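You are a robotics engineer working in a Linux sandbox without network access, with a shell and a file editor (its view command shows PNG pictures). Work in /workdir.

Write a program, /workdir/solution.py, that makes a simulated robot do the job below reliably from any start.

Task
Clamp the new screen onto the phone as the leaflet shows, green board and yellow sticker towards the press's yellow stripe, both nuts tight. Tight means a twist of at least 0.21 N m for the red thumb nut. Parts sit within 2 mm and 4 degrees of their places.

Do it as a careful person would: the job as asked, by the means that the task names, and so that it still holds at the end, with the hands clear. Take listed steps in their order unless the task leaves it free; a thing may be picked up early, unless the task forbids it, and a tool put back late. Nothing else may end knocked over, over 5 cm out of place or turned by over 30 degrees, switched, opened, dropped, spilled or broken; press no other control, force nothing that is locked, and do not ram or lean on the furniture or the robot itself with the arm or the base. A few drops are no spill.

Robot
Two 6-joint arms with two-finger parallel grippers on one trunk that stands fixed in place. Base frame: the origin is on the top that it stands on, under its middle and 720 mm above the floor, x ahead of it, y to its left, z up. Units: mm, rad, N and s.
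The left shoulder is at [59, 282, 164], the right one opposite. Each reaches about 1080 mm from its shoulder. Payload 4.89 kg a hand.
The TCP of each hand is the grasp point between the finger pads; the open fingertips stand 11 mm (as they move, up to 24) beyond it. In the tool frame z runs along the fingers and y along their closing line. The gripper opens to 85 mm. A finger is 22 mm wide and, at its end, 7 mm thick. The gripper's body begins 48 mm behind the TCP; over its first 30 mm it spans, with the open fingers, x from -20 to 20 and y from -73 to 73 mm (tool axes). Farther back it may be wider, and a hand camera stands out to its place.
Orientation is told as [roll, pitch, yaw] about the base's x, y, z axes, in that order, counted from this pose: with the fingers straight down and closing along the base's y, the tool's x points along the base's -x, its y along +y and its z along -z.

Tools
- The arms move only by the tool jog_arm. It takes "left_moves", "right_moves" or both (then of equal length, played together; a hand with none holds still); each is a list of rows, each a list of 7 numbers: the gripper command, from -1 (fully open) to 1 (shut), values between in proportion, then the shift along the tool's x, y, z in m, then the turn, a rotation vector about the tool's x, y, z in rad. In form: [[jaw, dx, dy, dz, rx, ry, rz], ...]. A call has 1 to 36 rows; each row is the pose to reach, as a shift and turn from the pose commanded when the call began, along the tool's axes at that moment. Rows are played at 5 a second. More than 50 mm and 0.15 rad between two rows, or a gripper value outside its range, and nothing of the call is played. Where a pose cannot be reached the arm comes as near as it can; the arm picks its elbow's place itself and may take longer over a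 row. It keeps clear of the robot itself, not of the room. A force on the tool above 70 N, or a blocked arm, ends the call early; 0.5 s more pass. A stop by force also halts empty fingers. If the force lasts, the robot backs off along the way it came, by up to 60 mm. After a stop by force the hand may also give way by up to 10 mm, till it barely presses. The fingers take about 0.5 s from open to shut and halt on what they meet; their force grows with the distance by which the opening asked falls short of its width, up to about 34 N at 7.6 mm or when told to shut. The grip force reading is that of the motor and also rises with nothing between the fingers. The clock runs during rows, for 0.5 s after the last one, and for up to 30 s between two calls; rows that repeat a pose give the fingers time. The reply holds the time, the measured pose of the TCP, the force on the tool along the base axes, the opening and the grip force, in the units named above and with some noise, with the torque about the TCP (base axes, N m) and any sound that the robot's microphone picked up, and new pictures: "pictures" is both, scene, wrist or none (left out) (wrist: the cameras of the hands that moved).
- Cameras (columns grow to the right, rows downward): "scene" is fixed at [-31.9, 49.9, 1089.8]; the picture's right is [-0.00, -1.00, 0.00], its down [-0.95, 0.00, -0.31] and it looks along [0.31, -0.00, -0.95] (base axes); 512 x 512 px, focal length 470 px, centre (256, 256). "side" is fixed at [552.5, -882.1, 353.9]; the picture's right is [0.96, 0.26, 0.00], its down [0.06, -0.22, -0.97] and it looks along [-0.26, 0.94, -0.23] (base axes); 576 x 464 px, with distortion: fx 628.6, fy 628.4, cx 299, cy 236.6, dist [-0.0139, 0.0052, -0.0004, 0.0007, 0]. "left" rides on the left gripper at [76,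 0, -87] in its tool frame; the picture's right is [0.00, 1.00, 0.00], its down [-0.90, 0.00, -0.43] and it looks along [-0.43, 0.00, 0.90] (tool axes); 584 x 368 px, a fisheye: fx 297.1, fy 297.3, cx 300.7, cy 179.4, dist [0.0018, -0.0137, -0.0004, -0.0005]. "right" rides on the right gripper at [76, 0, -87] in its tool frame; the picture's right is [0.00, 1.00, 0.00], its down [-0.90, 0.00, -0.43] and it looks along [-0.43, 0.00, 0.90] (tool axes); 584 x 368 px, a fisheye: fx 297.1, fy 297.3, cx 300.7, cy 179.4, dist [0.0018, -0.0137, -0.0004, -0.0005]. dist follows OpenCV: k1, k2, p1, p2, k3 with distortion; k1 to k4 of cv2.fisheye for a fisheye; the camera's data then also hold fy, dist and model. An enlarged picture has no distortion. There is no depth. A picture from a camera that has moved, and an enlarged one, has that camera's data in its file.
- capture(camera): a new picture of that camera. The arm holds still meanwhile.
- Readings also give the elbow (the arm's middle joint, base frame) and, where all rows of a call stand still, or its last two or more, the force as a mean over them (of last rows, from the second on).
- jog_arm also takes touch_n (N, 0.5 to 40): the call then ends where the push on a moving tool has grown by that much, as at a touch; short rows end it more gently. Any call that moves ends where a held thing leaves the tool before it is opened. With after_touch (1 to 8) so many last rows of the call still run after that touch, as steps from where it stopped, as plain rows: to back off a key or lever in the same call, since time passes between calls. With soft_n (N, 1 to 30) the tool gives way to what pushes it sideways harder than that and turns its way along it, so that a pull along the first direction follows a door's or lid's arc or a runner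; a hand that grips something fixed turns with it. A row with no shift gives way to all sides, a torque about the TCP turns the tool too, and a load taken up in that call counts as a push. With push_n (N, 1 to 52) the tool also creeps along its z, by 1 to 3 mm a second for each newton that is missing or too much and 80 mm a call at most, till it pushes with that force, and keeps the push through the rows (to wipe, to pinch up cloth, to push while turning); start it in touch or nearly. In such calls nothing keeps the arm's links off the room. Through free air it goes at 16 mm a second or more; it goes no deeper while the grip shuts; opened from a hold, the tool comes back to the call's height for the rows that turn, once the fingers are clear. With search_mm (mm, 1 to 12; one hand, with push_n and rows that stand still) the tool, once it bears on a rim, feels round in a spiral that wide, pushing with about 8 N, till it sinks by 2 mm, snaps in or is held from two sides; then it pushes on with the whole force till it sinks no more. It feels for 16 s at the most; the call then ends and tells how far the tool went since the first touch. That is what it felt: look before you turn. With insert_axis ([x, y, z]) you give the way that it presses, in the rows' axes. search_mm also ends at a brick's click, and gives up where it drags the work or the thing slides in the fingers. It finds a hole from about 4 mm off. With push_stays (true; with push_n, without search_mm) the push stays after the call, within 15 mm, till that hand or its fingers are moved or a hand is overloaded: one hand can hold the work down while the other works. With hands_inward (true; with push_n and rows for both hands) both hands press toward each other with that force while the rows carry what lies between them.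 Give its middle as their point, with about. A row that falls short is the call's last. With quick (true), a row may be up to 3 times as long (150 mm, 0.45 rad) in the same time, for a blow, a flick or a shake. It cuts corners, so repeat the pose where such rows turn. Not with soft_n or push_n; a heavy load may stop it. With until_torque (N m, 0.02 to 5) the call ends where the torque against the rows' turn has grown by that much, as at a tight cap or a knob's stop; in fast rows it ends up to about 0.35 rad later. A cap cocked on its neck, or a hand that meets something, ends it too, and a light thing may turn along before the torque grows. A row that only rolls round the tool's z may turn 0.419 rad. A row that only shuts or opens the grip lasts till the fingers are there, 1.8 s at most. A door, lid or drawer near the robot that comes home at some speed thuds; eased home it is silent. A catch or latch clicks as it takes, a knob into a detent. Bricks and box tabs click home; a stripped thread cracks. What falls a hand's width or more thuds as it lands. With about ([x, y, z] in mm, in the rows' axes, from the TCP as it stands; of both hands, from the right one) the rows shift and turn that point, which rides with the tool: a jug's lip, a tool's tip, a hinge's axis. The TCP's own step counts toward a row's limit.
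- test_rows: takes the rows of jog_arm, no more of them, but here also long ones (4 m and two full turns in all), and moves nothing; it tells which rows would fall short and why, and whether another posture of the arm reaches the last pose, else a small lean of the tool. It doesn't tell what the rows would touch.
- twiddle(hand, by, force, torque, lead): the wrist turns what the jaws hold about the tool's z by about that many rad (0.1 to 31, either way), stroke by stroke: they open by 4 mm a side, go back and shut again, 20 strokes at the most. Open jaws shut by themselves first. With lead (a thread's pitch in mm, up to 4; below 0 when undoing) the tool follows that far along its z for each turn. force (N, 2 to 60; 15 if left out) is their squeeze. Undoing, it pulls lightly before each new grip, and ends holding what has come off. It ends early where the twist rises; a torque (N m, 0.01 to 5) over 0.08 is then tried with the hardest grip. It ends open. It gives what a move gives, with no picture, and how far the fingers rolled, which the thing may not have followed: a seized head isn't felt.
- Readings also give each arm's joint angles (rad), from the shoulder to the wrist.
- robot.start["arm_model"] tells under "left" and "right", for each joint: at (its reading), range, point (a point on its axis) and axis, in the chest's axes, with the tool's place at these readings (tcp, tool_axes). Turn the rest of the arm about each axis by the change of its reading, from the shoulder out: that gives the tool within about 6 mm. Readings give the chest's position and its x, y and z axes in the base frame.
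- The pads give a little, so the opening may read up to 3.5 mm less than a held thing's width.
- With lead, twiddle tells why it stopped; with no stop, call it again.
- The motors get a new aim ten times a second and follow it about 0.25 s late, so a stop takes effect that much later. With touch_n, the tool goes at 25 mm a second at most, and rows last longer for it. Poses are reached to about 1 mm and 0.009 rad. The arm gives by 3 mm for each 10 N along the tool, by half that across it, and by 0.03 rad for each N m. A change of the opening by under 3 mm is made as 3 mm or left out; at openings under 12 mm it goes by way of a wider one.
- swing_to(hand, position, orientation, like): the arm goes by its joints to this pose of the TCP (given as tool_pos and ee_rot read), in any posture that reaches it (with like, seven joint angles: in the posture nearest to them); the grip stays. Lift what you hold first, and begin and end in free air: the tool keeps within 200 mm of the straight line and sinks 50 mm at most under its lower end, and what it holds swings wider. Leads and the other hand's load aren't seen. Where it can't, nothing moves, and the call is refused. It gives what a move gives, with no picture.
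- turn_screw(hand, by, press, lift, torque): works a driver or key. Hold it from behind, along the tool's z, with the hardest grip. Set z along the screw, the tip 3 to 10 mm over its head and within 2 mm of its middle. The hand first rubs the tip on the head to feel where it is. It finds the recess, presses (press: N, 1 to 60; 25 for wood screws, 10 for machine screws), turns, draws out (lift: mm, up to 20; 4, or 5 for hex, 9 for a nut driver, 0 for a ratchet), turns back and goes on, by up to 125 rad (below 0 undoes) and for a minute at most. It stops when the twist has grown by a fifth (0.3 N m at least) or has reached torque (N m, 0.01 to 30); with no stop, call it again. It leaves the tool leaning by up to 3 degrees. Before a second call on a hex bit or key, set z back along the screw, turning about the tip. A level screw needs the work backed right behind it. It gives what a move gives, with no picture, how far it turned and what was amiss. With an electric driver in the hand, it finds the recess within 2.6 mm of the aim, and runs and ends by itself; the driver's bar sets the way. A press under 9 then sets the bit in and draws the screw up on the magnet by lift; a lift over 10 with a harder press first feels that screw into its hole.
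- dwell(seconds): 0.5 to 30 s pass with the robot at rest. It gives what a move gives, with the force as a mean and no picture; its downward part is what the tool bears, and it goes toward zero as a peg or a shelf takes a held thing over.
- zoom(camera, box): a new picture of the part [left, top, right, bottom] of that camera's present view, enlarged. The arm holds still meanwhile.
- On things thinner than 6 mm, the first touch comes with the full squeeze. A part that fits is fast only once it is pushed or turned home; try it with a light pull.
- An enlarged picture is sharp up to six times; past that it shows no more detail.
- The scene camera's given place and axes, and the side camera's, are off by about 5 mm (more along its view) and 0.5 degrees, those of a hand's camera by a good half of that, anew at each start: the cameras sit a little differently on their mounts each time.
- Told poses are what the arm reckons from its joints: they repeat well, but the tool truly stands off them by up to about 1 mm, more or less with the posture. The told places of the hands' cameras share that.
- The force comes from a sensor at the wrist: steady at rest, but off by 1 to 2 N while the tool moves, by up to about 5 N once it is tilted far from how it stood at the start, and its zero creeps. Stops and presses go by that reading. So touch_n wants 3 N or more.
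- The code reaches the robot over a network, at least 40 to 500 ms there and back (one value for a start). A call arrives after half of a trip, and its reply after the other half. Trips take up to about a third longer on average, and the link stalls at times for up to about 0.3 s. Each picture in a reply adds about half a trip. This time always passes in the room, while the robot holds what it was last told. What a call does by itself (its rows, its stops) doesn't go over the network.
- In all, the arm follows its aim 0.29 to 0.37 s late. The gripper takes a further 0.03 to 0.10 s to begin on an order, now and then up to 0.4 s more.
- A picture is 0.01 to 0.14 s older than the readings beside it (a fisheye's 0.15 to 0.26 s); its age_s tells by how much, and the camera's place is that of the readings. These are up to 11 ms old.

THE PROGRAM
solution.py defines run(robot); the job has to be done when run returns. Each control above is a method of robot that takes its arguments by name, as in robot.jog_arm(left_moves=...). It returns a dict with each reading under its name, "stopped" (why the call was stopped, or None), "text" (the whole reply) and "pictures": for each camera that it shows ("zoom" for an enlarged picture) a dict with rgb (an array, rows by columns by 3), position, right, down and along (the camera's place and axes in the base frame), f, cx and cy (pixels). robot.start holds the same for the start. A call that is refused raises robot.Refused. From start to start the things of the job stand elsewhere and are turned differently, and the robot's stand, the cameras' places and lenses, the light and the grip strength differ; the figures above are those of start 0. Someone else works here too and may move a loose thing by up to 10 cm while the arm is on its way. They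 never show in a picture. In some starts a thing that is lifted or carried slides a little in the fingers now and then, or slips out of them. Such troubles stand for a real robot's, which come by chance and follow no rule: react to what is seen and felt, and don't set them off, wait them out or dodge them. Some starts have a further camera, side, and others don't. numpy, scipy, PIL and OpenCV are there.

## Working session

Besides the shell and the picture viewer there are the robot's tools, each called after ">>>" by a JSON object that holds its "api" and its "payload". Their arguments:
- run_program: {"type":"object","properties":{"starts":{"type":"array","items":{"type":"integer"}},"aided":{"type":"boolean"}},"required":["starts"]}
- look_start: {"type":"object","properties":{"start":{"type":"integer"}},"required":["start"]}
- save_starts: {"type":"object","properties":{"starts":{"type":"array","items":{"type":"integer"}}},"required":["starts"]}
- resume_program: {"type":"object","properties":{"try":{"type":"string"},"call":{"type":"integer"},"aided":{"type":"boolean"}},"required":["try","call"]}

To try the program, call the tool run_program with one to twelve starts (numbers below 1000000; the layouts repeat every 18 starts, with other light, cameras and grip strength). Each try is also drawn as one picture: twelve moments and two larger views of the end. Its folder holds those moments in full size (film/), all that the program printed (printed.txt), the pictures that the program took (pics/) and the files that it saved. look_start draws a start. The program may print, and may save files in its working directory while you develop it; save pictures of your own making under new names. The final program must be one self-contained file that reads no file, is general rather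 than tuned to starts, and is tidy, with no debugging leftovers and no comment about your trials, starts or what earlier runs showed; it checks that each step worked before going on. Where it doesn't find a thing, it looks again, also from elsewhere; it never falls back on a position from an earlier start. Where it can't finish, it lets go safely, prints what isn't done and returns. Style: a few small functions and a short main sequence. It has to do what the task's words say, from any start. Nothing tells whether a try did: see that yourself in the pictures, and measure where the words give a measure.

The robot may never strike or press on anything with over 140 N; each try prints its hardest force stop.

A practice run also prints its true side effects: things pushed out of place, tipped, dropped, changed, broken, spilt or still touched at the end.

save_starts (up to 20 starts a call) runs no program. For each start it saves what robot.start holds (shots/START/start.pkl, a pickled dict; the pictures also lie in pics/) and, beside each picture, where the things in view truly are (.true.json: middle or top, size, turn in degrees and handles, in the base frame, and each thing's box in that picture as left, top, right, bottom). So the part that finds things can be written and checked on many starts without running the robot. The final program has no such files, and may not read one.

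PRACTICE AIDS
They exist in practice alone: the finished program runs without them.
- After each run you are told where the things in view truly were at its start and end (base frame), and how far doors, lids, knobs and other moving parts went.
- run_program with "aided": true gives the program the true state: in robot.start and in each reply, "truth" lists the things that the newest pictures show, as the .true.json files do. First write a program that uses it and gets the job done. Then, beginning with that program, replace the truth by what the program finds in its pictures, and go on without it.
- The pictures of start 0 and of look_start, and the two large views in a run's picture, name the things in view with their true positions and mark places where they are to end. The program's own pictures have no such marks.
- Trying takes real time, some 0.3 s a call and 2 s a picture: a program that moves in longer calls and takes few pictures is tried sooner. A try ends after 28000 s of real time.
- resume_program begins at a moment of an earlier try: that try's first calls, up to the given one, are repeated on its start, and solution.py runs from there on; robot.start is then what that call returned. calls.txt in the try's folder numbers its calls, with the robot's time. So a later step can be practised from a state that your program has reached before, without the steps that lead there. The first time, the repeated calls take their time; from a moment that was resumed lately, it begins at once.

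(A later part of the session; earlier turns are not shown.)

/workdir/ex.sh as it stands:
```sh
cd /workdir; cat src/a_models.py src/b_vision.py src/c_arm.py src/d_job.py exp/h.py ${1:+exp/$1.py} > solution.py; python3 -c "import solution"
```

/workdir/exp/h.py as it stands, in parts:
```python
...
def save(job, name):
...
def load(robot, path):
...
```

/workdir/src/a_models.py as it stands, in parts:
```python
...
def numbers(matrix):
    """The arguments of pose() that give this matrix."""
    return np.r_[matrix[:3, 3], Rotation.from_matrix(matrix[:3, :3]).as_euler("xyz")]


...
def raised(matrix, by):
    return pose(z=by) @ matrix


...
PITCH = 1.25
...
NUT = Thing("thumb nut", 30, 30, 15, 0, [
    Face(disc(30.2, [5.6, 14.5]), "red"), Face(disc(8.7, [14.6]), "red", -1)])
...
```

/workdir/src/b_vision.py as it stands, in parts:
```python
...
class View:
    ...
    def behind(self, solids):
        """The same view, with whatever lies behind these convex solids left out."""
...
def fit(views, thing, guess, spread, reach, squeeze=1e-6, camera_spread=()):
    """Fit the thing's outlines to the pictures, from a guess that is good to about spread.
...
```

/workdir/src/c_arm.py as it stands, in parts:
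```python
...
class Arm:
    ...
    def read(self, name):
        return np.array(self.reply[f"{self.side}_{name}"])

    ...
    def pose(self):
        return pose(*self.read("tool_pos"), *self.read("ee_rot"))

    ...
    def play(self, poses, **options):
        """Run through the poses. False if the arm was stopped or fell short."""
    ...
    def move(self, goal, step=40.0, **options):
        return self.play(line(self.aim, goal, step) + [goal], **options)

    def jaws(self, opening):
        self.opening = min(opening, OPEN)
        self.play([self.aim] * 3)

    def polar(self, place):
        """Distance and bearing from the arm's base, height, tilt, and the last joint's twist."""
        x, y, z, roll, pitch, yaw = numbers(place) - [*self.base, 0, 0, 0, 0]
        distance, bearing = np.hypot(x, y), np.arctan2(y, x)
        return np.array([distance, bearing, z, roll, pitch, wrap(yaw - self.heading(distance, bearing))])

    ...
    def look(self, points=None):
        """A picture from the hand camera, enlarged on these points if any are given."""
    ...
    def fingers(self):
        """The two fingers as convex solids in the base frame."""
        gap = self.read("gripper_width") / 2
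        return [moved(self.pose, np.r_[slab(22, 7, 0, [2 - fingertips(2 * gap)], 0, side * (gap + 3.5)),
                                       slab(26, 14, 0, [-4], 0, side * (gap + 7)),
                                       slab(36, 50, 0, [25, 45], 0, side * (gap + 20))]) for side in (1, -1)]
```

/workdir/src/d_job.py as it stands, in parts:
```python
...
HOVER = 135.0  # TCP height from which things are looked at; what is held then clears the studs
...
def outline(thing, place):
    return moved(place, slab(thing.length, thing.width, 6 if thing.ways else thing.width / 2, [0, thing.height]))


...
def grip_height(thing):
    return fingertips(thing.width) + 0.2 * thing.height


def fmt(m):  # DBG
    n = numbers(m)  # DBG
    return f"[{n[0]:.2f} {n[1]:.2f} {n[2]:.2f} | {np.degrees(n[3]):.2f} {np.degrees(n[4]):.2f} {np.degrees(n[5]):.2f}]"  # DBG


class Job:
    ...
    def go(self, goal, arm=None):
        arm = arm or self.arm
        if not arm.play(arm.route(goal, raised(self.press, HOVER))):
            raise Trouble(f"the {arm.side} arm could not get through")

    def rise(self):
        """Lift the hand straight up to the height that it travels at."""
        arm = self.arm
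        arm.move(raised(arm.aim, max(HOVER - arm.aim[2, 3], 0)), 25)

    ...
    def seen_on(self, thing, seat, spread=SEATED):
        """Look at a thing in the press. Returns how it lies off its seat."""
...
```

>>> {"api": "run_program", "payload": {"starts": [17,0,13,6]}}

```text
start 17: the program ran to its end; ended at 612 s after 192 calls; force stops 0; side effects: none; picture: runs/015_start17/film.png
truly, at the start (base frame, mm): red press pad middle [81.0, 165.0, 3.0], turned 88.0 degrees; white phone body middle [320.0, 259.0, 4.0], turned -171.0 degrees; new phone screen middle [454.0, 82.0, 10.0], turned -88.0 degrees; blue press pad middle [218.0, -153.0, 3.0], turned 0.0 degrees; gold pressure bar middle [373.0, -37.0, 5.0], turned -95.0 degrees; white collar middle [176.0, -234.0, 5.0], turned 42.0 degrees; white collar middle [124.0, 43.0, 5.0], turned -21.0 degrees; red thumb nut middle [467.0, -206.0, 8.0], turned -51.0 degrees; red thumb nut middle [369.0, -200.0, 8.0], turned 36.0 degrees; small white monitor middle [505.0, -385.0, 43.0], turned -90.0 degrees; black thumb nut middle [423.0, -280.0, 8.0], turned -90.0 degrees; screen press leaflet middle [623.0, -11.0, 133.0], turned -91.0 degrees; short orange spacer middle [430.0, -357.0, 10.0], turned -90.0 degrees; black thumb nut middle [365.0, -280.0, 8.0], turned -90.0 degrees; monitor rest middle [505.0, -385.0, 9.0], turned -90.0 degrees; long black spacer middle [430.0, -425.0, 28.0], turned -90.0 degrees
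truly, at the end (base frame, mm): red press pad middle [272.0, 60.0, 19.0], turned 90.0 degrees; white phone body middle [272.0, 60.0, 26.0], turned -90.0 degrees; new phone screen middle [470.0, 81.0, 10.0], turned -90.0 degrees; blue press pad middle [218.0, -153.0, 3.0], turned 0.0 degrees; gold pressure bar middle [373.0, -37.0, 5.0], turned -95.0 degrees; white collar middle [176.0, -234.0, 5.0], turned 42.0 degrees; white collar middle [124.0, 43.0, 5.0], turned -21.0 degrees; red thumb nut middle [467.0, -206.0, 8.0], turned -51.0 degrees; red thumb nut middle [369.0, -200.0, 8.0], turned 36.0 degrees; screen rest middle [452.0, 81.0, 4.0], turned -90.0 degrees; screen press leaflet middle [630.0, -12.0, 133.0], turned -92.0 degrees; screen press middle [272.0, 60.0, 37.0], turned -90.0 degrees; black thumb nut middle [423.0, -280.0, 8.0], turned -90.0 degrees; black thumb nut middle [365.0, -280.0, 8.0], turned -90.0 degrees; gold board clamp middle [305.0, -280.0, 4.0], turned -90.0 degrees; gold board clamp middle [250.0, -280.0, 4.0], turned -90.0 degrees
0.00] 0.22
  hover right []
  sighting [476.00 84.00 0.00 | 0.00 0.00 85.00] 0.76
  hover right [('[476.59 80.27 6.68 | 17.91 -1.05 91.51]', 0.78), ('[473.17 79.33 15.89 | 0.10 3.52 90.77]', 0.5)]
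  low [476.29 80.09 8.25 | 17.56 0.25 91.91] 0.67
  TROUBLE the fingers met something beside the screen stopped in row 4 (right hand): the force on the tool changed by as much as was asked; the commanded pose now lies on the row's line, as far along as the tool got
  sighting [476.00 84.00 0.00 | 0.00 0.00 85.00] 0.76
  hover right [('[476.49 80.42 6.67 | 17.81 -0.97 91.48]', 0.8), ('[472.88 79.52 16.18 | 0.02 3.14 90.78]', 0.56)]
  low [476.40 80.39 8.41 | 17.48 0.14 91.93] 0.66
  TROUBLE the fingers met something beside the screen stopped in row 4 (right hand): the force on the tool changed by as much as was asked; the commanded pose now lies on the row's line, as far along as the tool got
  sighting [476.00 84.00 0.00 | 0.00 0.00 85.00] 0.77
  hover right [('[476.52 80.23 6.64 | 17.73 -1.03 91.56]', 0.78), ('[473.02 79.38 16.10 | -0.10 3.19 90.96]', 0.56)]
  low [476.32 80.28 8.53 | 17.47 0.13 91.90] 0.66
  TROUBLE the fingers met something beside the screen stopped in row 7 (right hand): the force on the tool changed by as much as was asked; the commanded pose now lies on the row's line, as far along as the tool got
  sighting [474.00 84.00 0.00 | 0.00 0.00 85.00] 0.77
  hover right [('[476.51 80.34 6.66 | 17.73 -1.08 91.48]', 0.78), ('[472.76 79.44 16.22 | -0.25 3.13 90.85]', 0.56)]
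  low [476.31 80.12 8.52 | 17.53 0.22 91.91] 0.69
  TROUBLE the fingers met something beside the screen stopped in row 6 (right hand): the force on the tool changed by as much as was asked; the commanded pose now lies on the row's line, as far along as the tool got
  sighting [474.00 82.00 0.00 | 0.00 0.00 85.00] 0.77
  hover right [('[476.49 80.26 6.59 | 17.72 -1.00 91.52]', 0.76), ('[472.60 79.22 16.34 | -0.19 2.78 90.89]', 0.55)]
  low [476.40 80.38 8.24 | 17.53 0.07 91.88] 0.67
  STOP 191 jog_arm stopped in row 3 (right hand): the held thing left the tool; the commanded pose is now the measured one
  grip [-0.09 0.91 -25.25 | 0.40 0.17 -0.07] 0.0 11.0 [-0.1  0.7  1.8]
  TROUBLE the screen is not in the fingers stopped in row 3 (right hand): the held thing left the tool; the commanded pose is now the measured one
Not done: the screen is not in the fingers
  STOP 192 jog_arm stopped in row 3 (right hand): the held thing left the tool; the commanded pose is now the measured one

start 0: the program ran to its end; ended at 695 s after 298 calls; force stops 0; side effects: none; picture: runs/015_start0/film.png
truly, at the start (base frame, mm): red press pad middle [136.0, 119.0, 3.0], turned 15.0 degrees; white phone body middle [415.0, 293.0, 4.0], turned -160.0 degrees; new phone screen middle [474.0, 66.0, 10.0], turned -89.0 degrees; blue press pad middle [303.0, -157.0, 3.0], turned -74.0 degrees; gold pressure bar middle [382.0, 63.0, 5.0], turned -84.0 degrees; white collar middle [388.0, -180.0, 5.0], turned 31.0 degrees; white collar middle [173.0, -42.0, 5.0], turned 117.0 degrees; red thumb nut middle [521.0, -155.0, 8.0], turned 83.0 degrees; red thumb nut middle [386.0, -127.0, 8.0], turned -69.0 degrees; small white monitor middle [505.0, -385.0, 43.0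], turned -90.0 degrees; screen press leaflet middle [627.0, 135.0, 133.0], turned -91.0 degrees; monitor rest middle [505.0, -385.0, 9.0], turned -90.0 degrees; short orange spacer middle [430.0, -357.0, 10.0], turned -90.0 degrees; black thumb nut middle [423.0, -280.0, 8.0], turned -90.0 degrees; long black spacer middle [430.0, -425.0, 28.0], turned -90.0 degrees; black thumb nut middle [365.0, -280.0, 8.0], turned -90.0 degrees
truly, at the end (base frame, mm): red press pad middle [271.0, 60.0, 19.0], turned 90.0 degrees; white phone body middle [272.0, 59.0, 26.0], turned -90.0 degrees; new phone screen middle [272.0, 59.0, 30.0], turned -90.0 degrees; blue press pad middle [272.0, 60.0, 35.0], turned -90.0 degrees; gold pressure bar middle [272.0, 60.0, 43.0], turned -90.0 degrees; white collar middle [271.0, -26.0, 52.0], turned -105.0 degrees; white collar middle [272.0, 146.0, 53.0], turned 114.0 degrees; red thumb nut middle [272.0, 146.0, 68.0], turned 157.0 degrees; red thumb nut middle [271.0, -26.0, 69.0], turned -87.0 degrees; screen press middle [271.0, 60.0, 37.0], turned -90.0 degrees; screen rest middle [474.0, 66.0, 4.0], turned -89.0 degrees; gold board clamp middle [250.0, -280.0, 4.0], turned -90.0 degrees; gold board clamp middle [305.0, -280.0, 4.0], turned -90.0 degrees; black thumb nut middle [365.0, -280.0, 8.0], turned -90.0 degrees; black thumb nut middle [423.0, -280.0, 8.0], turned -90.0 degrees; screen press leaflet middle [627.0, 135.0, 133.0], turned -91.0 degrees
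45 -0.05 | 0.00 -0.03 -0.10] 0.96
  in hand [0.38 -0.13 -26.16 | -0.17 0.50 0.00] 0.79 21.3 
  in hand [0.35 -0.14 -26.15 | -0.21 0.64 -0.00] 0.82 21.3 
  before [0.02 -0.26 29.06 | -0.09 -0.05 -0.19] [-0.2  0.4  0.6]
  in hand [0.40 -0.15 -26.25 | -0.23 0.49 0.00] 0.71 21.3 
  down True [0.07 -0.17 -0.44 | -0.11 -0.20 -0.19] [-0.4  0.5  2.1] [-0.06  0.   -0.01]
  press [0.28 0.34 -0.17 | -0.02 -0.04 -0.02] 0.91
  seated [-0.43 0.18 0.16 | 0.15 -0.72 -0.00] 0.8
===== thumb nut 494.4
saved 7 at call 245
  sighting [518.00 -156.00 0.00 | 0.00 0.00 0.00] 0.88
  hover right [('[520.88 -155.53 -0.27 | 0.10 0.13 2.35]', 0.77), ('[520.92 -155.56 -0.19 | 0.03 -0.00 0.35]', 0.78)]
  low [520.99 -155.58 0.47 | 0.07 -0.13 -0.03] 0.9
  grip [-0.77 -0.17 -27.13 | -0.09 0.09 -0.00] 27.5 33.5 [-0.3  0.3  0.4]
  in hand [-1.28 -0.16 -25.96 | 0.06 0.92 0.00] 0.7 27.5 multi
  press [-0.74 -0.01 0.22 | -0.01 -0.02 0.12] 0.96
  in hand [-0.73 -0.21 -26.45 | 0.13 0.14 -0.00] 0.74 27.5 
  in hand [-0.33 -0.14 -26.81 | 0.23 -0.30 -0.00] 0.64 27.5 multi
  before [0.14 -0.29 20.29 | 0.06 0.21 -0.16] [-0.1  0.4  0.1]
  in hand [-0.41 -0.12 -26.67 | 0.25 -0.64 -0.00] 0.68 27.5 multi
  down False [0.06 0.23 8.13 | 0.08 -0.12 -0.16] [-0.7  0.1  1.1] [-0.03 -0.03 -0.02]
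  twiddle 28.274333882308138 0.05 [86.61 0.33 86.90 | 0.29 -0.34 -179.96] 599.4 ['fingers rolled: 18.85', 'strokes: 7']
  press [0.53 0.39 -0.10 | -0.02 0.01 -0.10] 0.92
  seated [-0.15 0.18 3.47 | 0.06 0.57 0.00] 0.92
===== thumb nut 603.4
saved 8 at call 272
  sighting [386.00 -124.00 0.00 | 0.00 0.00 0.00] 0.83
  hover right [('[385.90 -126.71 -0.39 | -0.27 -0.09 6.04]', 0.9), ('[385.90 -126.70 -0.54 | -0.12 -0.09 0.87]', 0.87)]
  low [385.95 -126.68 0.02 | -0.26 -0.02 -0.56] 0.94
  grip [-0.26 0.69 -26.88 | 0.30 0.25 0.00] 28.1 33.5 [-0.1  0.7  0.1]
  in hand [-0.51 0.02 -26.24 | 0.18 -0.02 0.00] 0.79 28.1 
  press [-0.19 -0.50 -0.21 | 0.02 -0.03 0.00] 0.96
  in hand [-0.44 0.00 -26.31 | 0.05 -0.15 0.00] 0.78 28.1 
  in hand [-0.45 -0.05 -26.29 | -0.08 -0.11 0.00] 0.76 28.1 
  before [-0.30 0.20 20.61 | -0.08 0.07 0.08] [0.1 0.3 0.3]
  in hand [-0.53 -0.13 -25.98 | -0.07 -0.36 0.00] 0.76 27.5 
  down False [-0.37 -0.91 7.92 | 0.33 -0.19 0.19] [-3.3  1.8 -1.2] [-0.02 -0.27 -0.04]
  twiddle 28.274333882308138 0.05 [-86.34 1.45 88.50 | 0.00 -0.40 160.54] 690.4 ['fingers rolled: 12.933', 'strokes: 7']
  press [0.24 1.24 -0.21 | -0.04 -0.01 -0.30] 0.92
  seated [-0.11 0.06 5.14 | 0.18 0.02 0.00] 0.83
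saved 9 at call 298

start 13: the program ran to its end; ended at 223 s after 109 calls; force stops 0; side effects: none; picture: runs/015_start13/film.png
truly, at the start (base frame, mm): red press pad middle [153.0, 288.0, 3.0], turned 43.0 degrees; white phone body middle [331.0, 277.0, 4.0], turned 158.0 degrees; new phone screen middle [462.0, 60.0, 10.0], turned -90.0 degrees; blue press pad middle [148.0, -138.0, 3.0], turned 149.0 degrees; gold pressure bar middle [373.0, 10.0, 5.0], turned -97.0 degrees; white collar middle [544.0, -181.0, 5.0], turned -20.0 degrees; white collar middle [121.0, 66.0, 5.0], turned -35.0 degrees; red thumb nut middle [301.0, -142.0, 8.0], turned 93.0 degrees; red thumb nut middle [342.0, -210.0, 8.0], turned -129.0 degrees; screen press leaflet middle [617.0, 68.0, 133.0], turned -94.0 degrees; screen rest middle [462.0, 60.0, 4.0], turned -90.0 degrees; black thumb nut middle [423.0, -280.0, 8.0], turned -90.0 degrees; black thumb nut middle [365.0, -280.0, 8.0], turned -90.0 degrees; small white monitor middle [505.0, -385.0, 43.0], turned -90.0 degrees; short orange spacer middle [430.0, -357.0, 10.0], turned -90.0 degrees; monitor rest middle [505.0, -385.0, 9.0], turned -90.0 degrees
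truly, at the end (base frame, mm): red press pad middle [170.0, 140.0, 3.0], turned -90.0 degrees; white phone body middle [331.0, 277.0, 4.0], turned 158.0 degrees; new phone screen middle [462.0, 60.0, 10.0], turned -90.0 degrees; blue press pad middle [148.0, -138.0, 3.0], turned 149.0 degrees; gold pressure bar middle [373.0, 10.0, 5.0], turned -97.0 degrees; white collar middle [544.0, -181.0, 5.0], turned -20.0 degrees; white collar middle [121.0, 66.0, 5.0], turned -35.0 degrees; red thumb nut middle [301.0, -142.0, 8.0], turned 93.0 degrees; red thumb nut middle [342.0, -210.0, 8.0], turned -129.0 degrees; gold vibration motor middle [235.0, 580.0, 3.0], turned -90.0 degrees; orange ringer middle [300.0, 595.0, 3.0], turned -90.0 degrees; screen press middle [272.0, 60.0, 37.0], turned -90.0 degrees; black phone camera middle [235.0, 630.0, 3.0], turned -90.0 degrees; yellow torch lamp middle [235.0, 680.0, 3.0], turned -90.0 degrees; keypad mobile battery middle [305.0, 670.0, 3.0], turned -90.0 degrees; screen rest middle [462.0, 60.0, 4.0], turned -90.0 degrees
cal left [271.72 60.04 0.00 | -0.05 0.01 89.99] 0.77 [-74.48 -0.35 85.30 | 154.42 0.06 89.95]
cal left [271.83 59.83 0.00 | -0.11 -0.04 89.98] 0.8 [-74.59 0.07 85.37 | 154.42 0.12 89.96]
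cal left [271.72 59.80 -0.00 | -0.15 0.02 89.83] 0.81 [-74.75 -0.03 85.27 | 154.37 0.04 89.79]
cal left [271.86 59.71 0.00 | -0.16 -0.01 90.01] 0.82 [-74.61 0.11 85.31 | 154.37 0.11 89.97]
cal right [272.86 59.34 -0.00 | -0.01 0.03 89.90] 0.85 [-75.26 0.53 87.52 | 154.59 0.10 89.92]
cal right [271.93 59.94 -0.00 | -0.06 0.09 89.89] 0.85 [-75.83 -0.81 87.66 | 154.60 -0.03 89.89]
cal right [271.97 59.94 0.00 | -0.08 0.00 89.91] 0.85 [-75.46 -1.02 87.76 | 154.69 -0.08 89.92]
cal right [272.00 59.98 0.00 | -0.11 -0.08 89.89] 0.82 [-75.53 -1.18 87.82 | 154.68 -0.14 89.89]
===== red pad 129.8
saved 0 at call 39
  sighting [152.00 288.00 0.00 | 0.00 0.00 45.00] 0.89
  hover right [('[152.63 287.73 0.29 | -0.01 -0.07 42.41]', 1.0), ('[152.63 287.73 0.29 | -0.01 -0.08 42.41]', 1.0)]
  low [152.82 287.49 0.30 | -0.03 -0.06 42.40] 1.0
  grip [-47.91 -0.01 -22.39 | -0.03 0.17 179.97] 55.5 38.0 [ 0.5 -0.3  2.8]
  in hand [-47.61 -0.16 -22.76 | 0.00 0.08 -179.87] 0.87 55.5 
  TROUBLE the red pad is held too near its end None
  laid [169.83 140.42 0.08 | 0.00 -0.09 -90.15]
  sighting [174.00 306.00 0.00 | 0.00 0.00 45.00] 0.52
  hover right []
  sighting [346.00 -396.00 0.00 | 0.00 0.00 100.00] 0.29
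  TROUBLE the right arm could not get through None
  sighting [174.00 306.00 0.00 | 0.00 0.00 45.00] 0.52
  hover right []
  sighting [346.00 -396.00 0.00 | 0.00 0.00 100.00] 0.29
  TROUBLE the right arm could not get through None
  sighting [174.00 306.00 0.00 | 0.00 0.00 45.00] 0.52
  hover right []
  sighting [346.00 -396.00 0.00 | 0.00 0.00 100.00] 0.29
  TROUBLE the right arm could not get through None
  sighting [174.00 306.00 0.00 | 0.00 0.00 45.00] 0.52
  hover right []
  sighting [346.00 -396.00 0.00 | 0.00 0.00 100.00] 0.29
  TROUBLE the right arm could not get through None
  sighting [174.00 306.00 0.00 | 0.00 0.00 45.00] 0.52
  hover right []
  sighting [346.00 -396.00 0.00 | 0.00 0.00 100.00] 0.29
  TROUBLE the right arm could not get through None
Not done: the right arm could not get through

start 6: the program ran to its end; ended at 926 s after 324 calls; force stops 0; side effects: pr screen is still touched; picture: runs/015_start6/film.png
truly, at the start (base frame, mm): red press pad middle [174.0, 305.0, 3.0], turned 120.0 degrees; white phone body middle [94.0, -58.0, 4.0], turned 84.0 degrees; new phone screen middle [358.0, -91.0, 10.0], turned -95.0 degrees; blue press pad middle [161.0, -192.0, 3.0], turned 22.0 degrees; gold pressure bar middle [350.0, 218.0, 5.0], turned -152.0 degrees; white collar middle [144.0, 138.0, 5.0], turned 122.0 degrees; white collar middle [25.0, -199.0, 5.0], turned -74.0 degrees; red thumb nut middle [279.0, -145.0, 8.0], turned -124.0 degrees; red thumb nut middle [429.0, -20.0, 8.0], turned -16.0 degrees; screen press leaflet middle [571.0, -28.0, 133.0], turned -91.0 degrees; small white monitor middle [455.0, -435.0, 43.0], turned -90.0 degrees; keypad mobile leaflet middle [459.0, 740.0, 133.0], turned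 -90.0 degrees; black thumb nut middle [373.0, -330.0, 8.0], turned -90.0 degrees; monitor rest middle [455.0, -435.0, 9.0], turned -90.0 degrees; short orange spacer middle [380.0, -407.0, 10.0], turned -90.0 degrees; black thumb nut middle [315.0, -330.0, 8.0], turned -90.0 degrees
truly, at the end (base frame, mm): red press pad middle [222.0, 10.0, 19.0], turned 90.0 degrees; white phone body middle [222.0, 10.0, 26.0], turned -90.0 degrees; new phone screen middle [-133.0, -687.0, 329.0], turned -151.0 degrees; blue press pad middle [161.0, -192.0, 3.0], turned 22.0 degrees; gold pressure bar middle [350.0, 218.0, 5.0], turned -152.0 degrees; white collar middle [144.0, 138.0, 5.0], turned 122.0 degrees; white collar middle [25.0, -199.0, 5.0], turned -74.0 degrees; red thumb nut middle [277.0, -145.0, 8.0], turned -121.0 degrees; red thumb nut middle [429.0, -20.0, 8.0], turned -16.0 degrees; screen press middle [222.0, 10.0, 37.0], turned -90.0 degrees; screen rest middle [303.0, -86.0, 4.0], turned -91.0 degrees; screen press leaflet middle [571.0, -28.0, 133.0], turned -91.0 degrees
0.18 0.19 -21.96 | 0.02 -0.20 -0.12] 55.9 29.0 [-1.1 -0.1  3. ]
  in hand [0.05 -0.06 -22.32 | -0.08 -0.38 -0.12] 0.87 55.9 
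  press [-0.12 0.07 0.09 | -0.02 0.03 -0.09] 0.88
  in hand [-0.36 -0.05 -22.19 | -0.13 -0.54 -0.12] 0.89 55.9 
  in hand [0.06 -0.07 -22.42 | -0.18 -0.49 -0.12] 0.81 55.9 
  press [0.37 -0.33 0.21 | -0.04 0.01 0.06] 0.81
  before [-0.27 0.42 22.47 | 0.03 -0.32 -0.10] [0.  0.  0.4]
  in hand [0.22 -0.04 -22.66 | -0.26 -0.59 -0.11] 0.77 55.9 
  down True [0.25 0.57 -0.36 | -0.05 -0.08 -0.09] [-0.4 -0.4  2.5] [ 0.05 -0.02  0.04]
  press [0.42 -0.47 0.04 | -0.01 -0.04 0.01] 0.87
  seated [-0.03 0.28 0.00 | -0.07 0.44 -0.07] 0.84
===== phone body 396.9
saved 1 at call 179
  sighting [96.00 -56.00 0.00 | 0.00 0.00 -95.00] 0.32
  hover right [('[94.21 -57.96 -0.16 | 0.03 0.36 -96.24]', 0.95), ('[94.21 -57.97 -0.17 | 0.04 0.35 -96.24]', 0.94)]
  low [93.88 -62.03 3.37 | -0.27 7.90 -95.52] 0.16
  hover right [('[91.70 -27.33 -0.50 | -0.00 0.05 -96.88]', 0.89), ('[91.69 -27.33 -0.51 | -0.01 0.03 -96.88]', 0.89)]
  hover right [('[91.95 -26.83 -0.37 | -0.08 0.95 -97.00]', 0.9), ('[91.94 -26.83 -0.37 | -0.07 0.94 -97.00]', 0.9)]
  low [91.29 -27.16 0.06 | -0.02 0.05 -96.81] 1.0
  grip [29.69 0.00 -23.00 | 0.09 -0.06 179.83] 58.0 29.1 [-1.  -0.9  4.2]
  in hand [30.24 -0.15 -22.86 | -0.16 -0.07 179.81] 0.99 58.0 
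  press [-0.25 0.55 -0.00 | 0.01 -0.01 -0.05] 0.94
  in hand [30.11 -0.16 -22.78 | -0.27 -0.10 179.83] 0.93 58.0 
  in hand [30.15 -0.16 -22.83 | -0.31 -0.09 179.83] 0.88 58.0 
  press [-0.08 -0.26 -0.16 | -0.02 0.05 0.06] 0.79
  before [0.13 0.18 15.94 | 0.40 -0.14 0.16] [-0.8  0.  -0.3]
  in hand [30.21 -0.16 -22.88 | -0.32 -0.07 179.83] 0.85 58.0 
  down True [-0.17 0.33 0.18 | -0.02 0.06 0.15] [-0.8 -0.1  3.1] [ 0.04 -0.08  0.02]
  press [0.05 -0.15 -0.17 | -0.01 -0.00 0.05] 0.84
  seated [-0.03 0.00 -0.19 | 0.05 0.08 0.22] 0.9
===== screen 461.6
saved 2 at call 215
  sighting [360.00 -90.00 0.00 | 0.00 0.00 85.00] 0.87
  hover right [('[358.25 -91.39 7.48 | -0.01 0.19 84.91]', 0.91), ('[358.25 -91.39 7.49 | 0.00 0.18 84.91]', 0.9)]
  low [358.28 -91.54 8.00 | 0.16 0.17 84.90] 0.86
  grip [1.03 -2.08 -27.76 | 1.47 0.29 -179.98] 27.6 29.0 [-2.3 -2.3 18.8]
  TROUBLE the screen is not in the fingers None
  TROUBLE the screen was not found None
  TROUBLE the screen was not found None
  TROUBLE the screen was not found None
  TROUBLE the screen was not found None
  TROUBLE the screen was not found None
Not done: the screen was not found
```

```bash
cd /workdir; ls -l --time-style=full-iso runs/015_*/printed.txt; sed -n '/===== screen/,$p' runs/015_start17/printed.txt | head -40; echo; sed -n '1,70p' runs/015_start6/printed.txt
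```

```text
-rw-r--r-- 1 agent agent 9805 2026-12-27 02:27:51.843019270 +0000 runs/015_start0/printed.txt
-rw-r--r-- 1 agent agent 2208 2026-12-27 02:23:20.561070020 +0000 runs/015_start13/printed.txt
-rw-r--r-- 1 agent agent 5634 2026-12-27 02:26:38.248359407 +0000 runs/015_start17/printed.txt
-rw-r--r-- 1 agent agent 6267 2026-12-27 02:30:46.083025638 +0000 runs/015_start6/printed.txt
===== screen 271.2
saved 2 at call 96
  sighting [458.00 84.00 0.00 | 0.00 0.00 90.00] 0.88
  hover left [('[453.82 81.38 7.15 | -0.05 -0.50 91.40]', 0.95), ('[453.82 81.38 7.16 | -0.07 -0.50 91.40]', 0.95)]
  low [453.53 81.71 7.93 | -0.10 -0.16 91.40] 0.82
  grip [1.34 1.38 -26.96 | 0.42 -0.39 -0.11] 0.0 11.5 [ 0.2  0.3 13.8]
  TROUBLE the screen is not in the fingers None
  STOP 105 jog_arm stopped in row 3 (left hand): the held thing left the tool; the commanded pose is now the measured one
  sighting [430.00 -430.00 0.00 | 0.00 0.00 90.00] 0.22
  hover right []
  sighting [476.00 84.00 0.00 | 0.00 0.00 85.00] 0.76
  hover right [('[476.59 80.27 6.68 | 17.91 -1.05 91.51]', 0.78), ('[473.17 79.33 15.89 | 0.10 3.52 90.77]', 0.5)]
  low [476.29 80.09 8.25 | 17.56 0.25 91.91] 0.67
  TROUBLE the fingers met something beside the screen stopped in row 4 (right hand): the force on the tool changed by as much as was asked; the commanded pose now lies on the row's line, as far along as the tool got
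  sighting [476.00 84.00 0.00 | 0.00 0.00 85.00] 0.76
  hover right [('[476.49 80.42 6.67 | 17.81 -0.97 91.48]', 0.8), ('[472.88 79.52 16.18 | 0.02 3.14 90.78]', 0.56)]
  low [476.40 80.39 8.41 | 17.48 0.14 91.93] 0.66
  TROUBLE the fingers met something beside the screen stopped in row 4 (right hand): the force on the tool changed by as much as was asked; the commanded pose now lies on the row's line, as far along as the tool got
  sighting [476.00 84.00 0.00 | 0.00 0.00 85.00] 0.77
  hover right [('[476.52 80.23 6.64 | 17.73 -1.03 91.56]', 0.78), ('[473.02 79.38 16.10 | -0.10 3.19 90.96]', 0.56)]
  low [476.32 80.28 8.53 | 17.47 0.13 91.90] 0.66
  TROUBLE the fingers met something beside the screen stopped in row 7 (right hand): the force on the tool changed by as much as was asked; the commanded pose now lies on the row's line, as far along as the tool got
  sighting [474.00 84.00 0.00 | 0.00 0.00 85.00] 0.77
  hover right [('[476.51 80.34 6.66 | 17.73 -1.08 91.48]', 0.78), ('[472.76 79.44 16.22 | -0.25 3.13 90.85]', 0.56)]
  low [476.31 80.12 8.52 | 17.53 0.22 91.91] 0.69
  TROUBLE the fingers met something beside the screen stopped in row 6 (right hand): the force on the tool changed by as much as was asked; the commanded pose now lies on the row's line, as far along as the tool got
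  sighting [474.00 82.00 0.00 | 0.00 0.00 85.00] 0.77
  hover right [('[476.49 80.26 6.59 | 17.72 -1.00 91.52]', 0.76), ('[472.60 79.22 16.34 | -0.19 2.78 90.89]', 0.55)]
  low [476.40 80.38 8.24 | 17.53 0.07 91.88] 0.67
  STOP 191 jog_arm stopped in row 3 (right hand): the held thing left the tool; the commanded pose is now the measured one
  grip [-0.09 0.91 -25.25 | 0.40 0.17 -0.07] 0.0 11.0 [-0.1  0.7  1.8]
  TROUBLE the screen is not in the fingers stopped in row 3 (right hand): the held thing left the tool; the commanded pose is now the measured one
Not done: the screen is not in the fingers
  STOP 192 jog_arm stopped in row 3 (right hand): the held thing left the tool; the commanded pose is now the measured one

cal left [222.57 11.19 0.00 | -0.04 -0.01 89.84] 0.75 [-75.54 -1.02 82.64 | 154.31 0.10 89.91]
cal left [221.44 10.29 -0.00 | -0.11 -0.02 89.82] 0.8 [-74.39 -0.23 82.55 | 154.31 0.07 89.92]
cal left [221.64 10.31 0.00 | -0.11 -0.11 90.12] 0.81 [-74.38 0.08 82.57 | 154.31 0.25 90.20]
cal left [221.70 10.43 0.00 | -0.11 -0.14 89.98] 0.82 [-74.19 0.38 82.67 | 154.40 0.25 90.04]
cal right [222.18 10.59 -0.00 | 0.02 -0.04 89.83] 0.84 [-77.27 -0.64 88.24 | 154.33 -0.03 89.90]
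cal right [222.10 10.04 -0.00 | -0.03 0.02 89.83] 0.84 [-76.94 -1.20 88.10 | 154.28 -0.17 89.89]
cal right [222.04 10.05 -0.00 | -0.05 -0.05 89.88] 0.84 [-76.72 -1.61 88.18 | 154.34 -0.24 89.94]
cal right [222.07 9.95 -0.00 | -0.06 -0.06 89.96] 0.82 [-76.52 -1.69 88.24 | 154.38 -0.22 89.99]
===== red pad 136.5
saved 0 at call 40
  sighting [174.00 306.00 0.00 | 0.00 0.00 120.00] 0.88
  hover right [('[174.70 304.87 0.28 | 0.03 -0.03 120.05]', 1.0), ('[174.69 304.87 0.27 | 0.03 -0.03 120.05]', 1.0)]
  low [174.44 304.90 0.23 | 0.10 0.18 120.08] 1.0
  grip [0.35 -0.02 -21.27 | -0.30 0.06 0.16] 55.9 28.2 [-0.1  0.   0.6]
  in hand [0.26 -0.07 -20.99 | -0.34 -0.09 0.02] 0.91 55.9 
  press [-0.15 -0.13 0.19 | -0.02 0.03 0.06] 0.89
  in hand [2.17 -0.21 -25.87 | -0.85 24.03 -0.31] 0.72 55.9 
  in hand [-1.57 -0.19 -22.68 | -1.51 23.87 -0.28] 0.9 55.9 
  press [0.24 -0.08 0.20 | -0.05 0.03 -0.03] 0.83
  before [-0.27 -0.56 21.94 | 0.11 -0.17 0.01] [-0.6  0.5  0. ]
  in hand [-1.19 -0.13 -23.00 | -1.69 23.90 -0.28] 0.65 55.9 multi
  down False [0.76 0.11 1.72 | -0.32 -0.26 -0.05] [-0.8  0.5  1.4] [-0.14 -0.08  0.  ]
  in hand [-1.65 -0.15 -22.52 | -1.76 23.92 -0.27] 0.88 55.9 
  press [0.29 -0.02 0.15 | -0.05 0.01 -0.04] 0.8
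  before [0.01 -0.09 21.87 | 0.13 0.29 0.03] [-0.6  0.5 -0.2]
  in hand [-1.31 -0.12 -22.87 | -1.83 23.89 -0.28] 0.66 55.9 multi
  down False [0.32 -0.18 1.63 | -0.31 -0.13 -0.03] [-1.   0.3  1.3] [-0.13 -0.1   0.  ]
  in hand [-1.62 -0.14 -22.57 | -1.80 23.90 -0.26] 0.86 55.9 
  press [0.12 0.02 0.14 | -0.04 0.01 -0.06] 0.79
  before [1.22 0.05 21.91 | 0.28 -0.24 -0.02] [-0.7  0.7  0.5]
  in hand [2.36 -0.13 -24.49 | -1.71 15.79 -0.17] 0.74 55.9 
  down False [5.14 -0.02 8.18 | -0.01 -8.35 -0.05] [-0.1 -0.7  1.3] [-0.06 -0.01  0.  ]
  in hand [-0.75 -0.16 -21.76 | -1.66 15.81 -0.18] 0.86 55.9 
  press [0.15 -0.10 0.11 | -0.03 0.03 -0.10] 0.87
  before [-0.40 0.64 22.07 | 0.13 -0.20 -0.00] [-0.7  0.1  0.2]
  in hand [-0.17 -0.14 -21.97 | -1.66 16.00 -0.25] 0.72 55.9 
  down True [0.18 -0.50 1.19 | -0.29 0.39 -0.19] [-2.1 -0.8  5.5] [-0.07 -0.15 -0.02]
  in hand [-0.86 -0.14 -21.48 | -1.62 15.95 -0.20] 0.93 55.9 
  press [0.22 0.03 0.08 | -0.04 0.00 -0.10] 0.88
  before [-0.03 0.91 22.04 | -0.09 -0.03 -0.10] [-0.3  0.3  0. ]
  in hand [-0.56 -0.13 -21.82 | -1.70 15.89 -0.24] 0.71 55.9 
  down False [0.45 0.75 1.49 | -0.44 -0.09 -0.16] [-0.8  0.9  1.5] [-0.13 -0.1   0.01]
  in hand [-0.85 -0.16 -21.50 | -1.65 15.94 -0.20] 0.92 55.9 
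  press [0.07 -0.05 0.16 | -0.04 -0.00 -0.12] 0.88
  before [-0.16 -1.03 21.34 | 0.15 -0.05 -0.11] [-0.9  0.3  0.3]
  in hand [-0.53 -0.12 -21.84 | -1.68 15.90 -0.21] 0.71 55.9 
  down True [0.58 -1.26 1.62 | -0.16 -0.20 -0.08] [-1.9 -0.3  6.3] [-0.11 -0.17  0.02]
  TROUBLE the red pad did not go into its place None
  laid [330.54 60.30 1.97 | -0.08 -0.08 89.85]
  sighting [298.00 -468.00 0.00 | 0.00 0.00 90.00] 0.34
  hover right []
  sighting [216.00 302.00 0.00 | 0.00 0.00 100.00] 0.21
  hover right []
  sighting [222.00 230.00 0.00 | 0.00 0.00 125.00] 0.2
  hover right []
  sighting [330.00 60.00 0.00 | 0.00 0.00 90.00] 0.9
  hover right [('[330.67 59.99 0.29 | 0.05 0.32 89.84]', 1.0), ('[330.67 59.99 0.29 | 0.05 0.32 89.84]', 1.0)]
  low [330.61 60.55 0.44 | 0.02 0.26 89.89] 1.0
  grip [-0.18 0.19 -21.96 | 0.02 -0.20 -0.12] 55.9 29.0 [-1.1 -0.1  3. ]
  in hand [0.05 -0.06 -22.32 | -0.08 -0.38 -0.12] 0.87 55.9 
  press [-0.12 0.07 0.09 | -0.02 0.03 -0.09] 0.88
  in hand [-0.36 -0.05 -22.19 | -0.13 -0.54 -0.12] 0.89 55.9 
  in hand [0.06 -0.07 -22.42 | -0.18 -0.49 -0.12] 0.81 55.9 
  press [0.37 -0.33 0.21 | -0.04 0.01 0.06] 0.81
  before [-0.27 0.42 22.47 | 0.03 -0.32 -0.10] [0.  0.  0.4]
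  in hand [0.22 -0.04 -22.66 | -0.26 -0.59 -0.11] 0.77 55.9 
  down True [0.25 0.57 -0.36 | -0.05 -0.08 -0.09] [-0.4 -0.4  2.5] [ 0.05 -0.02  0.04]
  press [0.42 -0.47 0.04 | -0.01 -0.04 0.01] 0.87
  seated [-0.03 0.28 0.00 | -0.07 0.44 -0.07] 0.84
===== phone body 396.9
```

View /workdir/runs/015_start17/film.png

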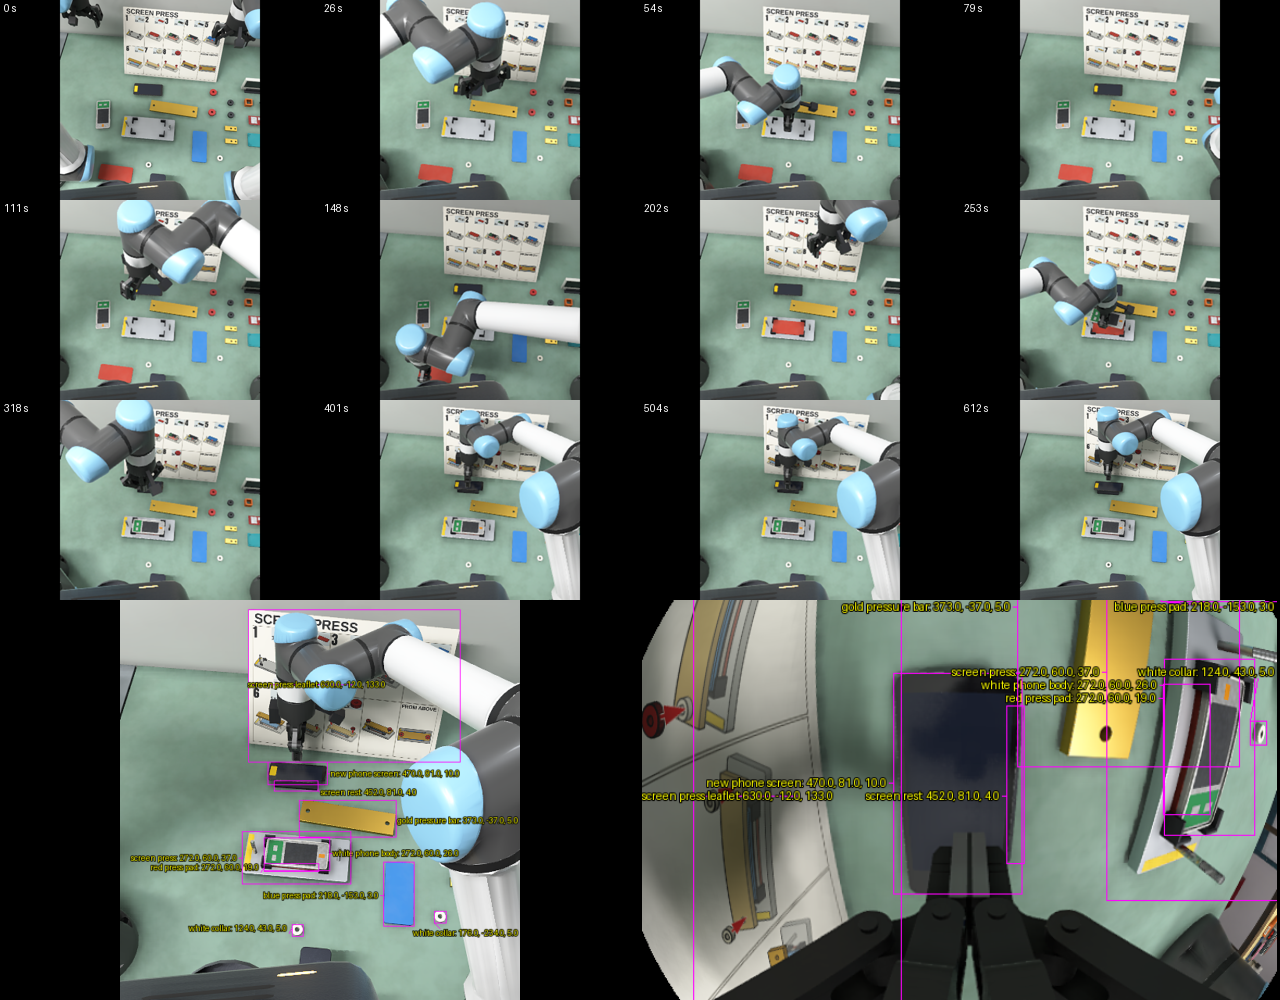

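View /workdir/runs/015_start6/film.png

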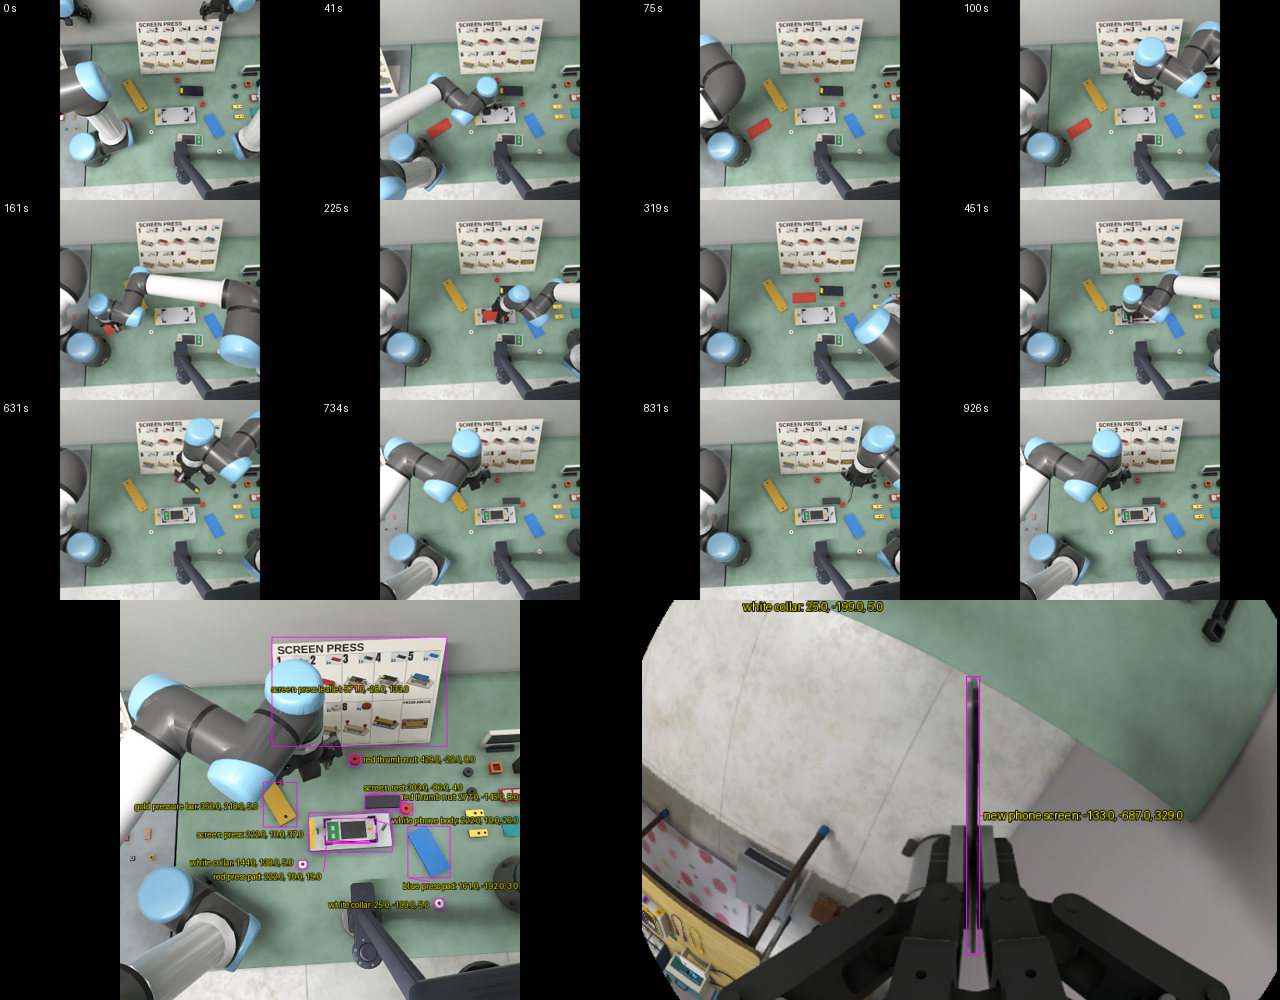

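```bash
cd /workdir && sed -n '/===== screen/,/===== blue/p' runs/015_start0/printed.txt; tail -3 runs/015_start0/calls.txt; ls runs/015_start0
python3 - <<'EOF'
p='/workdir/src/c_arm.py'; s=open(p).read()
s=s.replace('''    def jaws(self, opening):''','''    def roll(self, to, step=0.4, **options):
        """Roll the hand about its own axis until the last joint has this twist."""
        by = to - self.polar(self.aim)[5]
        turns = np.linspace(0, by, int(abs(by) / step) + 2)[1:]
        return self.play([self.aim @ pose(yaw=turn) for turn in [*turns, by]], **options)

    def jaws(self, opening):''')
open(p,'w').write(s)
EOF
cat > exp/e4.py <<'EOF'

def run(robot):
    job = load(robot, "/workdir/runs/015_start0/state_9.pkl")
    arm = job.arm
    def rep(name):
        print(name, fmt(inv(job.press) @ arm.pose), "tw", round(arm.polar(arm.pose)[5], 3), arm.read("contact_force"), arm.read("torque"), arm.read("gripper_width"), arm.read("grip_force"), arm.reply["stopped"], arm.reply["time"])
    def grip(place, twist):
        arm.roll(twist)
        view = arm.look(outline(NUT, place)).behind(arm.fingers())
        seen, support, _ = fit([view], NUT, place, (1, 1, 1, 0.003, 0.003, 0.01), 2)
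        place = pose(*seen[:3, 3])
        print(" nut", fmt(inv(job.press) @ place), round(support, 2))
        arm.move(place @ pose(z=grip_height(NUT), yaw=numbers(arm.aim)[5]))
        arm.jaws(0)
        rep(" gripped")
        return place
    places = {}
    for x, gap in ((-86, 5.14), (86, 3.47)):
        place = job.press @ pose(x, 0, 57 + gap)
        arm.opening = 42
        job.go(pose(*place[:2, 3], HOVER, yaw=numbers(arm.aim)[5]))
        arm.move(pose(*place[:2, 3], place[2, 3] + grip_height(NUT), yaw=numbers(arm.aim)[5]), 15)
        while True:
            place = grip(place, 2.9)
            by = min(5.8, (place[2, 3] - 57.4) / PITCH * 2 * np.pi)
            arm.roll(2.9 - by, until_torque=0.1)
            rep(" rolled")
            arm.jaws(42)
            place = raised(place, -by / 2 / np.pi * PITCH)
            if by < 5.7: break
        places[x] = place
        job.rise()
    job.seen_on(NUT, pose(86, 0, 57))
    save(job, "near")
    for x in (86, -86, 86, -86):
        place = places[x]
        job.go(pose(*place[:2, 3], HOVER, yaw=numbers(arm.aim)[5]))
        arm.move(pose(*place[:2, 3], place[2, 3] + grip_height(NUT), yaw=numbers(arm.aim)[5]), 15)
        places[x] = grip(place, 2.9)
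        for k in range(1, 36):
            arm.roll(2.9 - 0.15 * k, 0.05)
            rep("  step")
            if arm.read("torque")[2] > 0.3 or arm.read("torque")[2] < -0.3: break
        arm.jaws(42)
        rep(" open")
        job.rise()
        job.seen_on(NUT, pose(x, 0, 57))
EOF
bash ex.sh e4
```

```text
===== screen 263.6
saved 2 at call 104
  sighting [476.00 70.00 0.00 | 0.00 0.00 90.00] 0.91
  hover left [('[473.70 65.91 7.10 | 0.06 -0.50 90.74]', 1.0), ('[473.70 65.91 7.10 | 0.06 -0.51 90.75]', 1.0)]
  low [473.90 66.13 7.49 | 0.02 0.05 90.82] 0.87
  grip [-0.27 0.21 -21.11 | 0.30 0.05 -0.17] 58.1 33.9 [-0.2 -0.4  0.9]
  in hand [-0.54 -0.15 -19.87 | -0.50 -0.06 -0.19] 0.84 58.1 
  press [-0.38 0.37 0.15 | -0.02 0.01 -0.05] 0.9
  in hand [-0.58 -0.09 -19.84 | -0.77 -0.09 -0.23] 0.88 58.1 
  in hand [-0.55 -0.12 -19.81 | -0.84 -0.03 -0.18] 0.67 58.1 multi
  press [0.24 -0.27 0.07 | -0.03 0.01 0.03] 0.92
  before [0.06 0.23 9.92 | -0.12 0.08 -0.12] [ 0.  -0.4  0.4]
  in hand [-1.64 -0.12 -19.49 | -0.90 -0.59 -0.20] 0.61 58.1 multi
  down True [-1.53 -0.43 1.14 | -0.35 -0.48 -0.15] [-0.5 -0.4  4.4] [ 0.11 -0.13  0.03]
  in hand [-0.58 -0.11 -19.75 | -0.92 -0.01 -0.20] 0.66 58.1 multi
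  press [0.19 -0.32 0.26 | -0.02 -0.04 0.01] 0.84
  before [0.60 -0.33 9.49 | 0.31 0.14 0.39] [-0.1 -0.4  0.2]
  in hand [-0.63 -0.10 -19.78 | -0.92 -0.09 -0.18] 0.58 58.1 multi
  down True [-0.31 -0.59 0.57 | -0.21 -0.05 0.01] [-1.3  0.   4.7] [ 0.11 -0.07 -0.02]
  press [0.28 -0.31 0.20 | -0.01 -0.03 0.05] 0.91
  seated [-0.57 -0.35 0.58 | 0.01 -0.09 -0.01] 0.68
===== blue pad 317.3
296 694.4 s jog_arm
297 694.5 s zoom
298 694.7 s zoom
calls.txt
film
film.png
pics
printed.txt
solution.py
state_0.pkl
state_1.pkl
state_2.pkl
state_3.pkl
state_4.pkl
state_5.pkl
state_6.pkl
state_7.pkl
state_8.pkl
state_9.pkl
```

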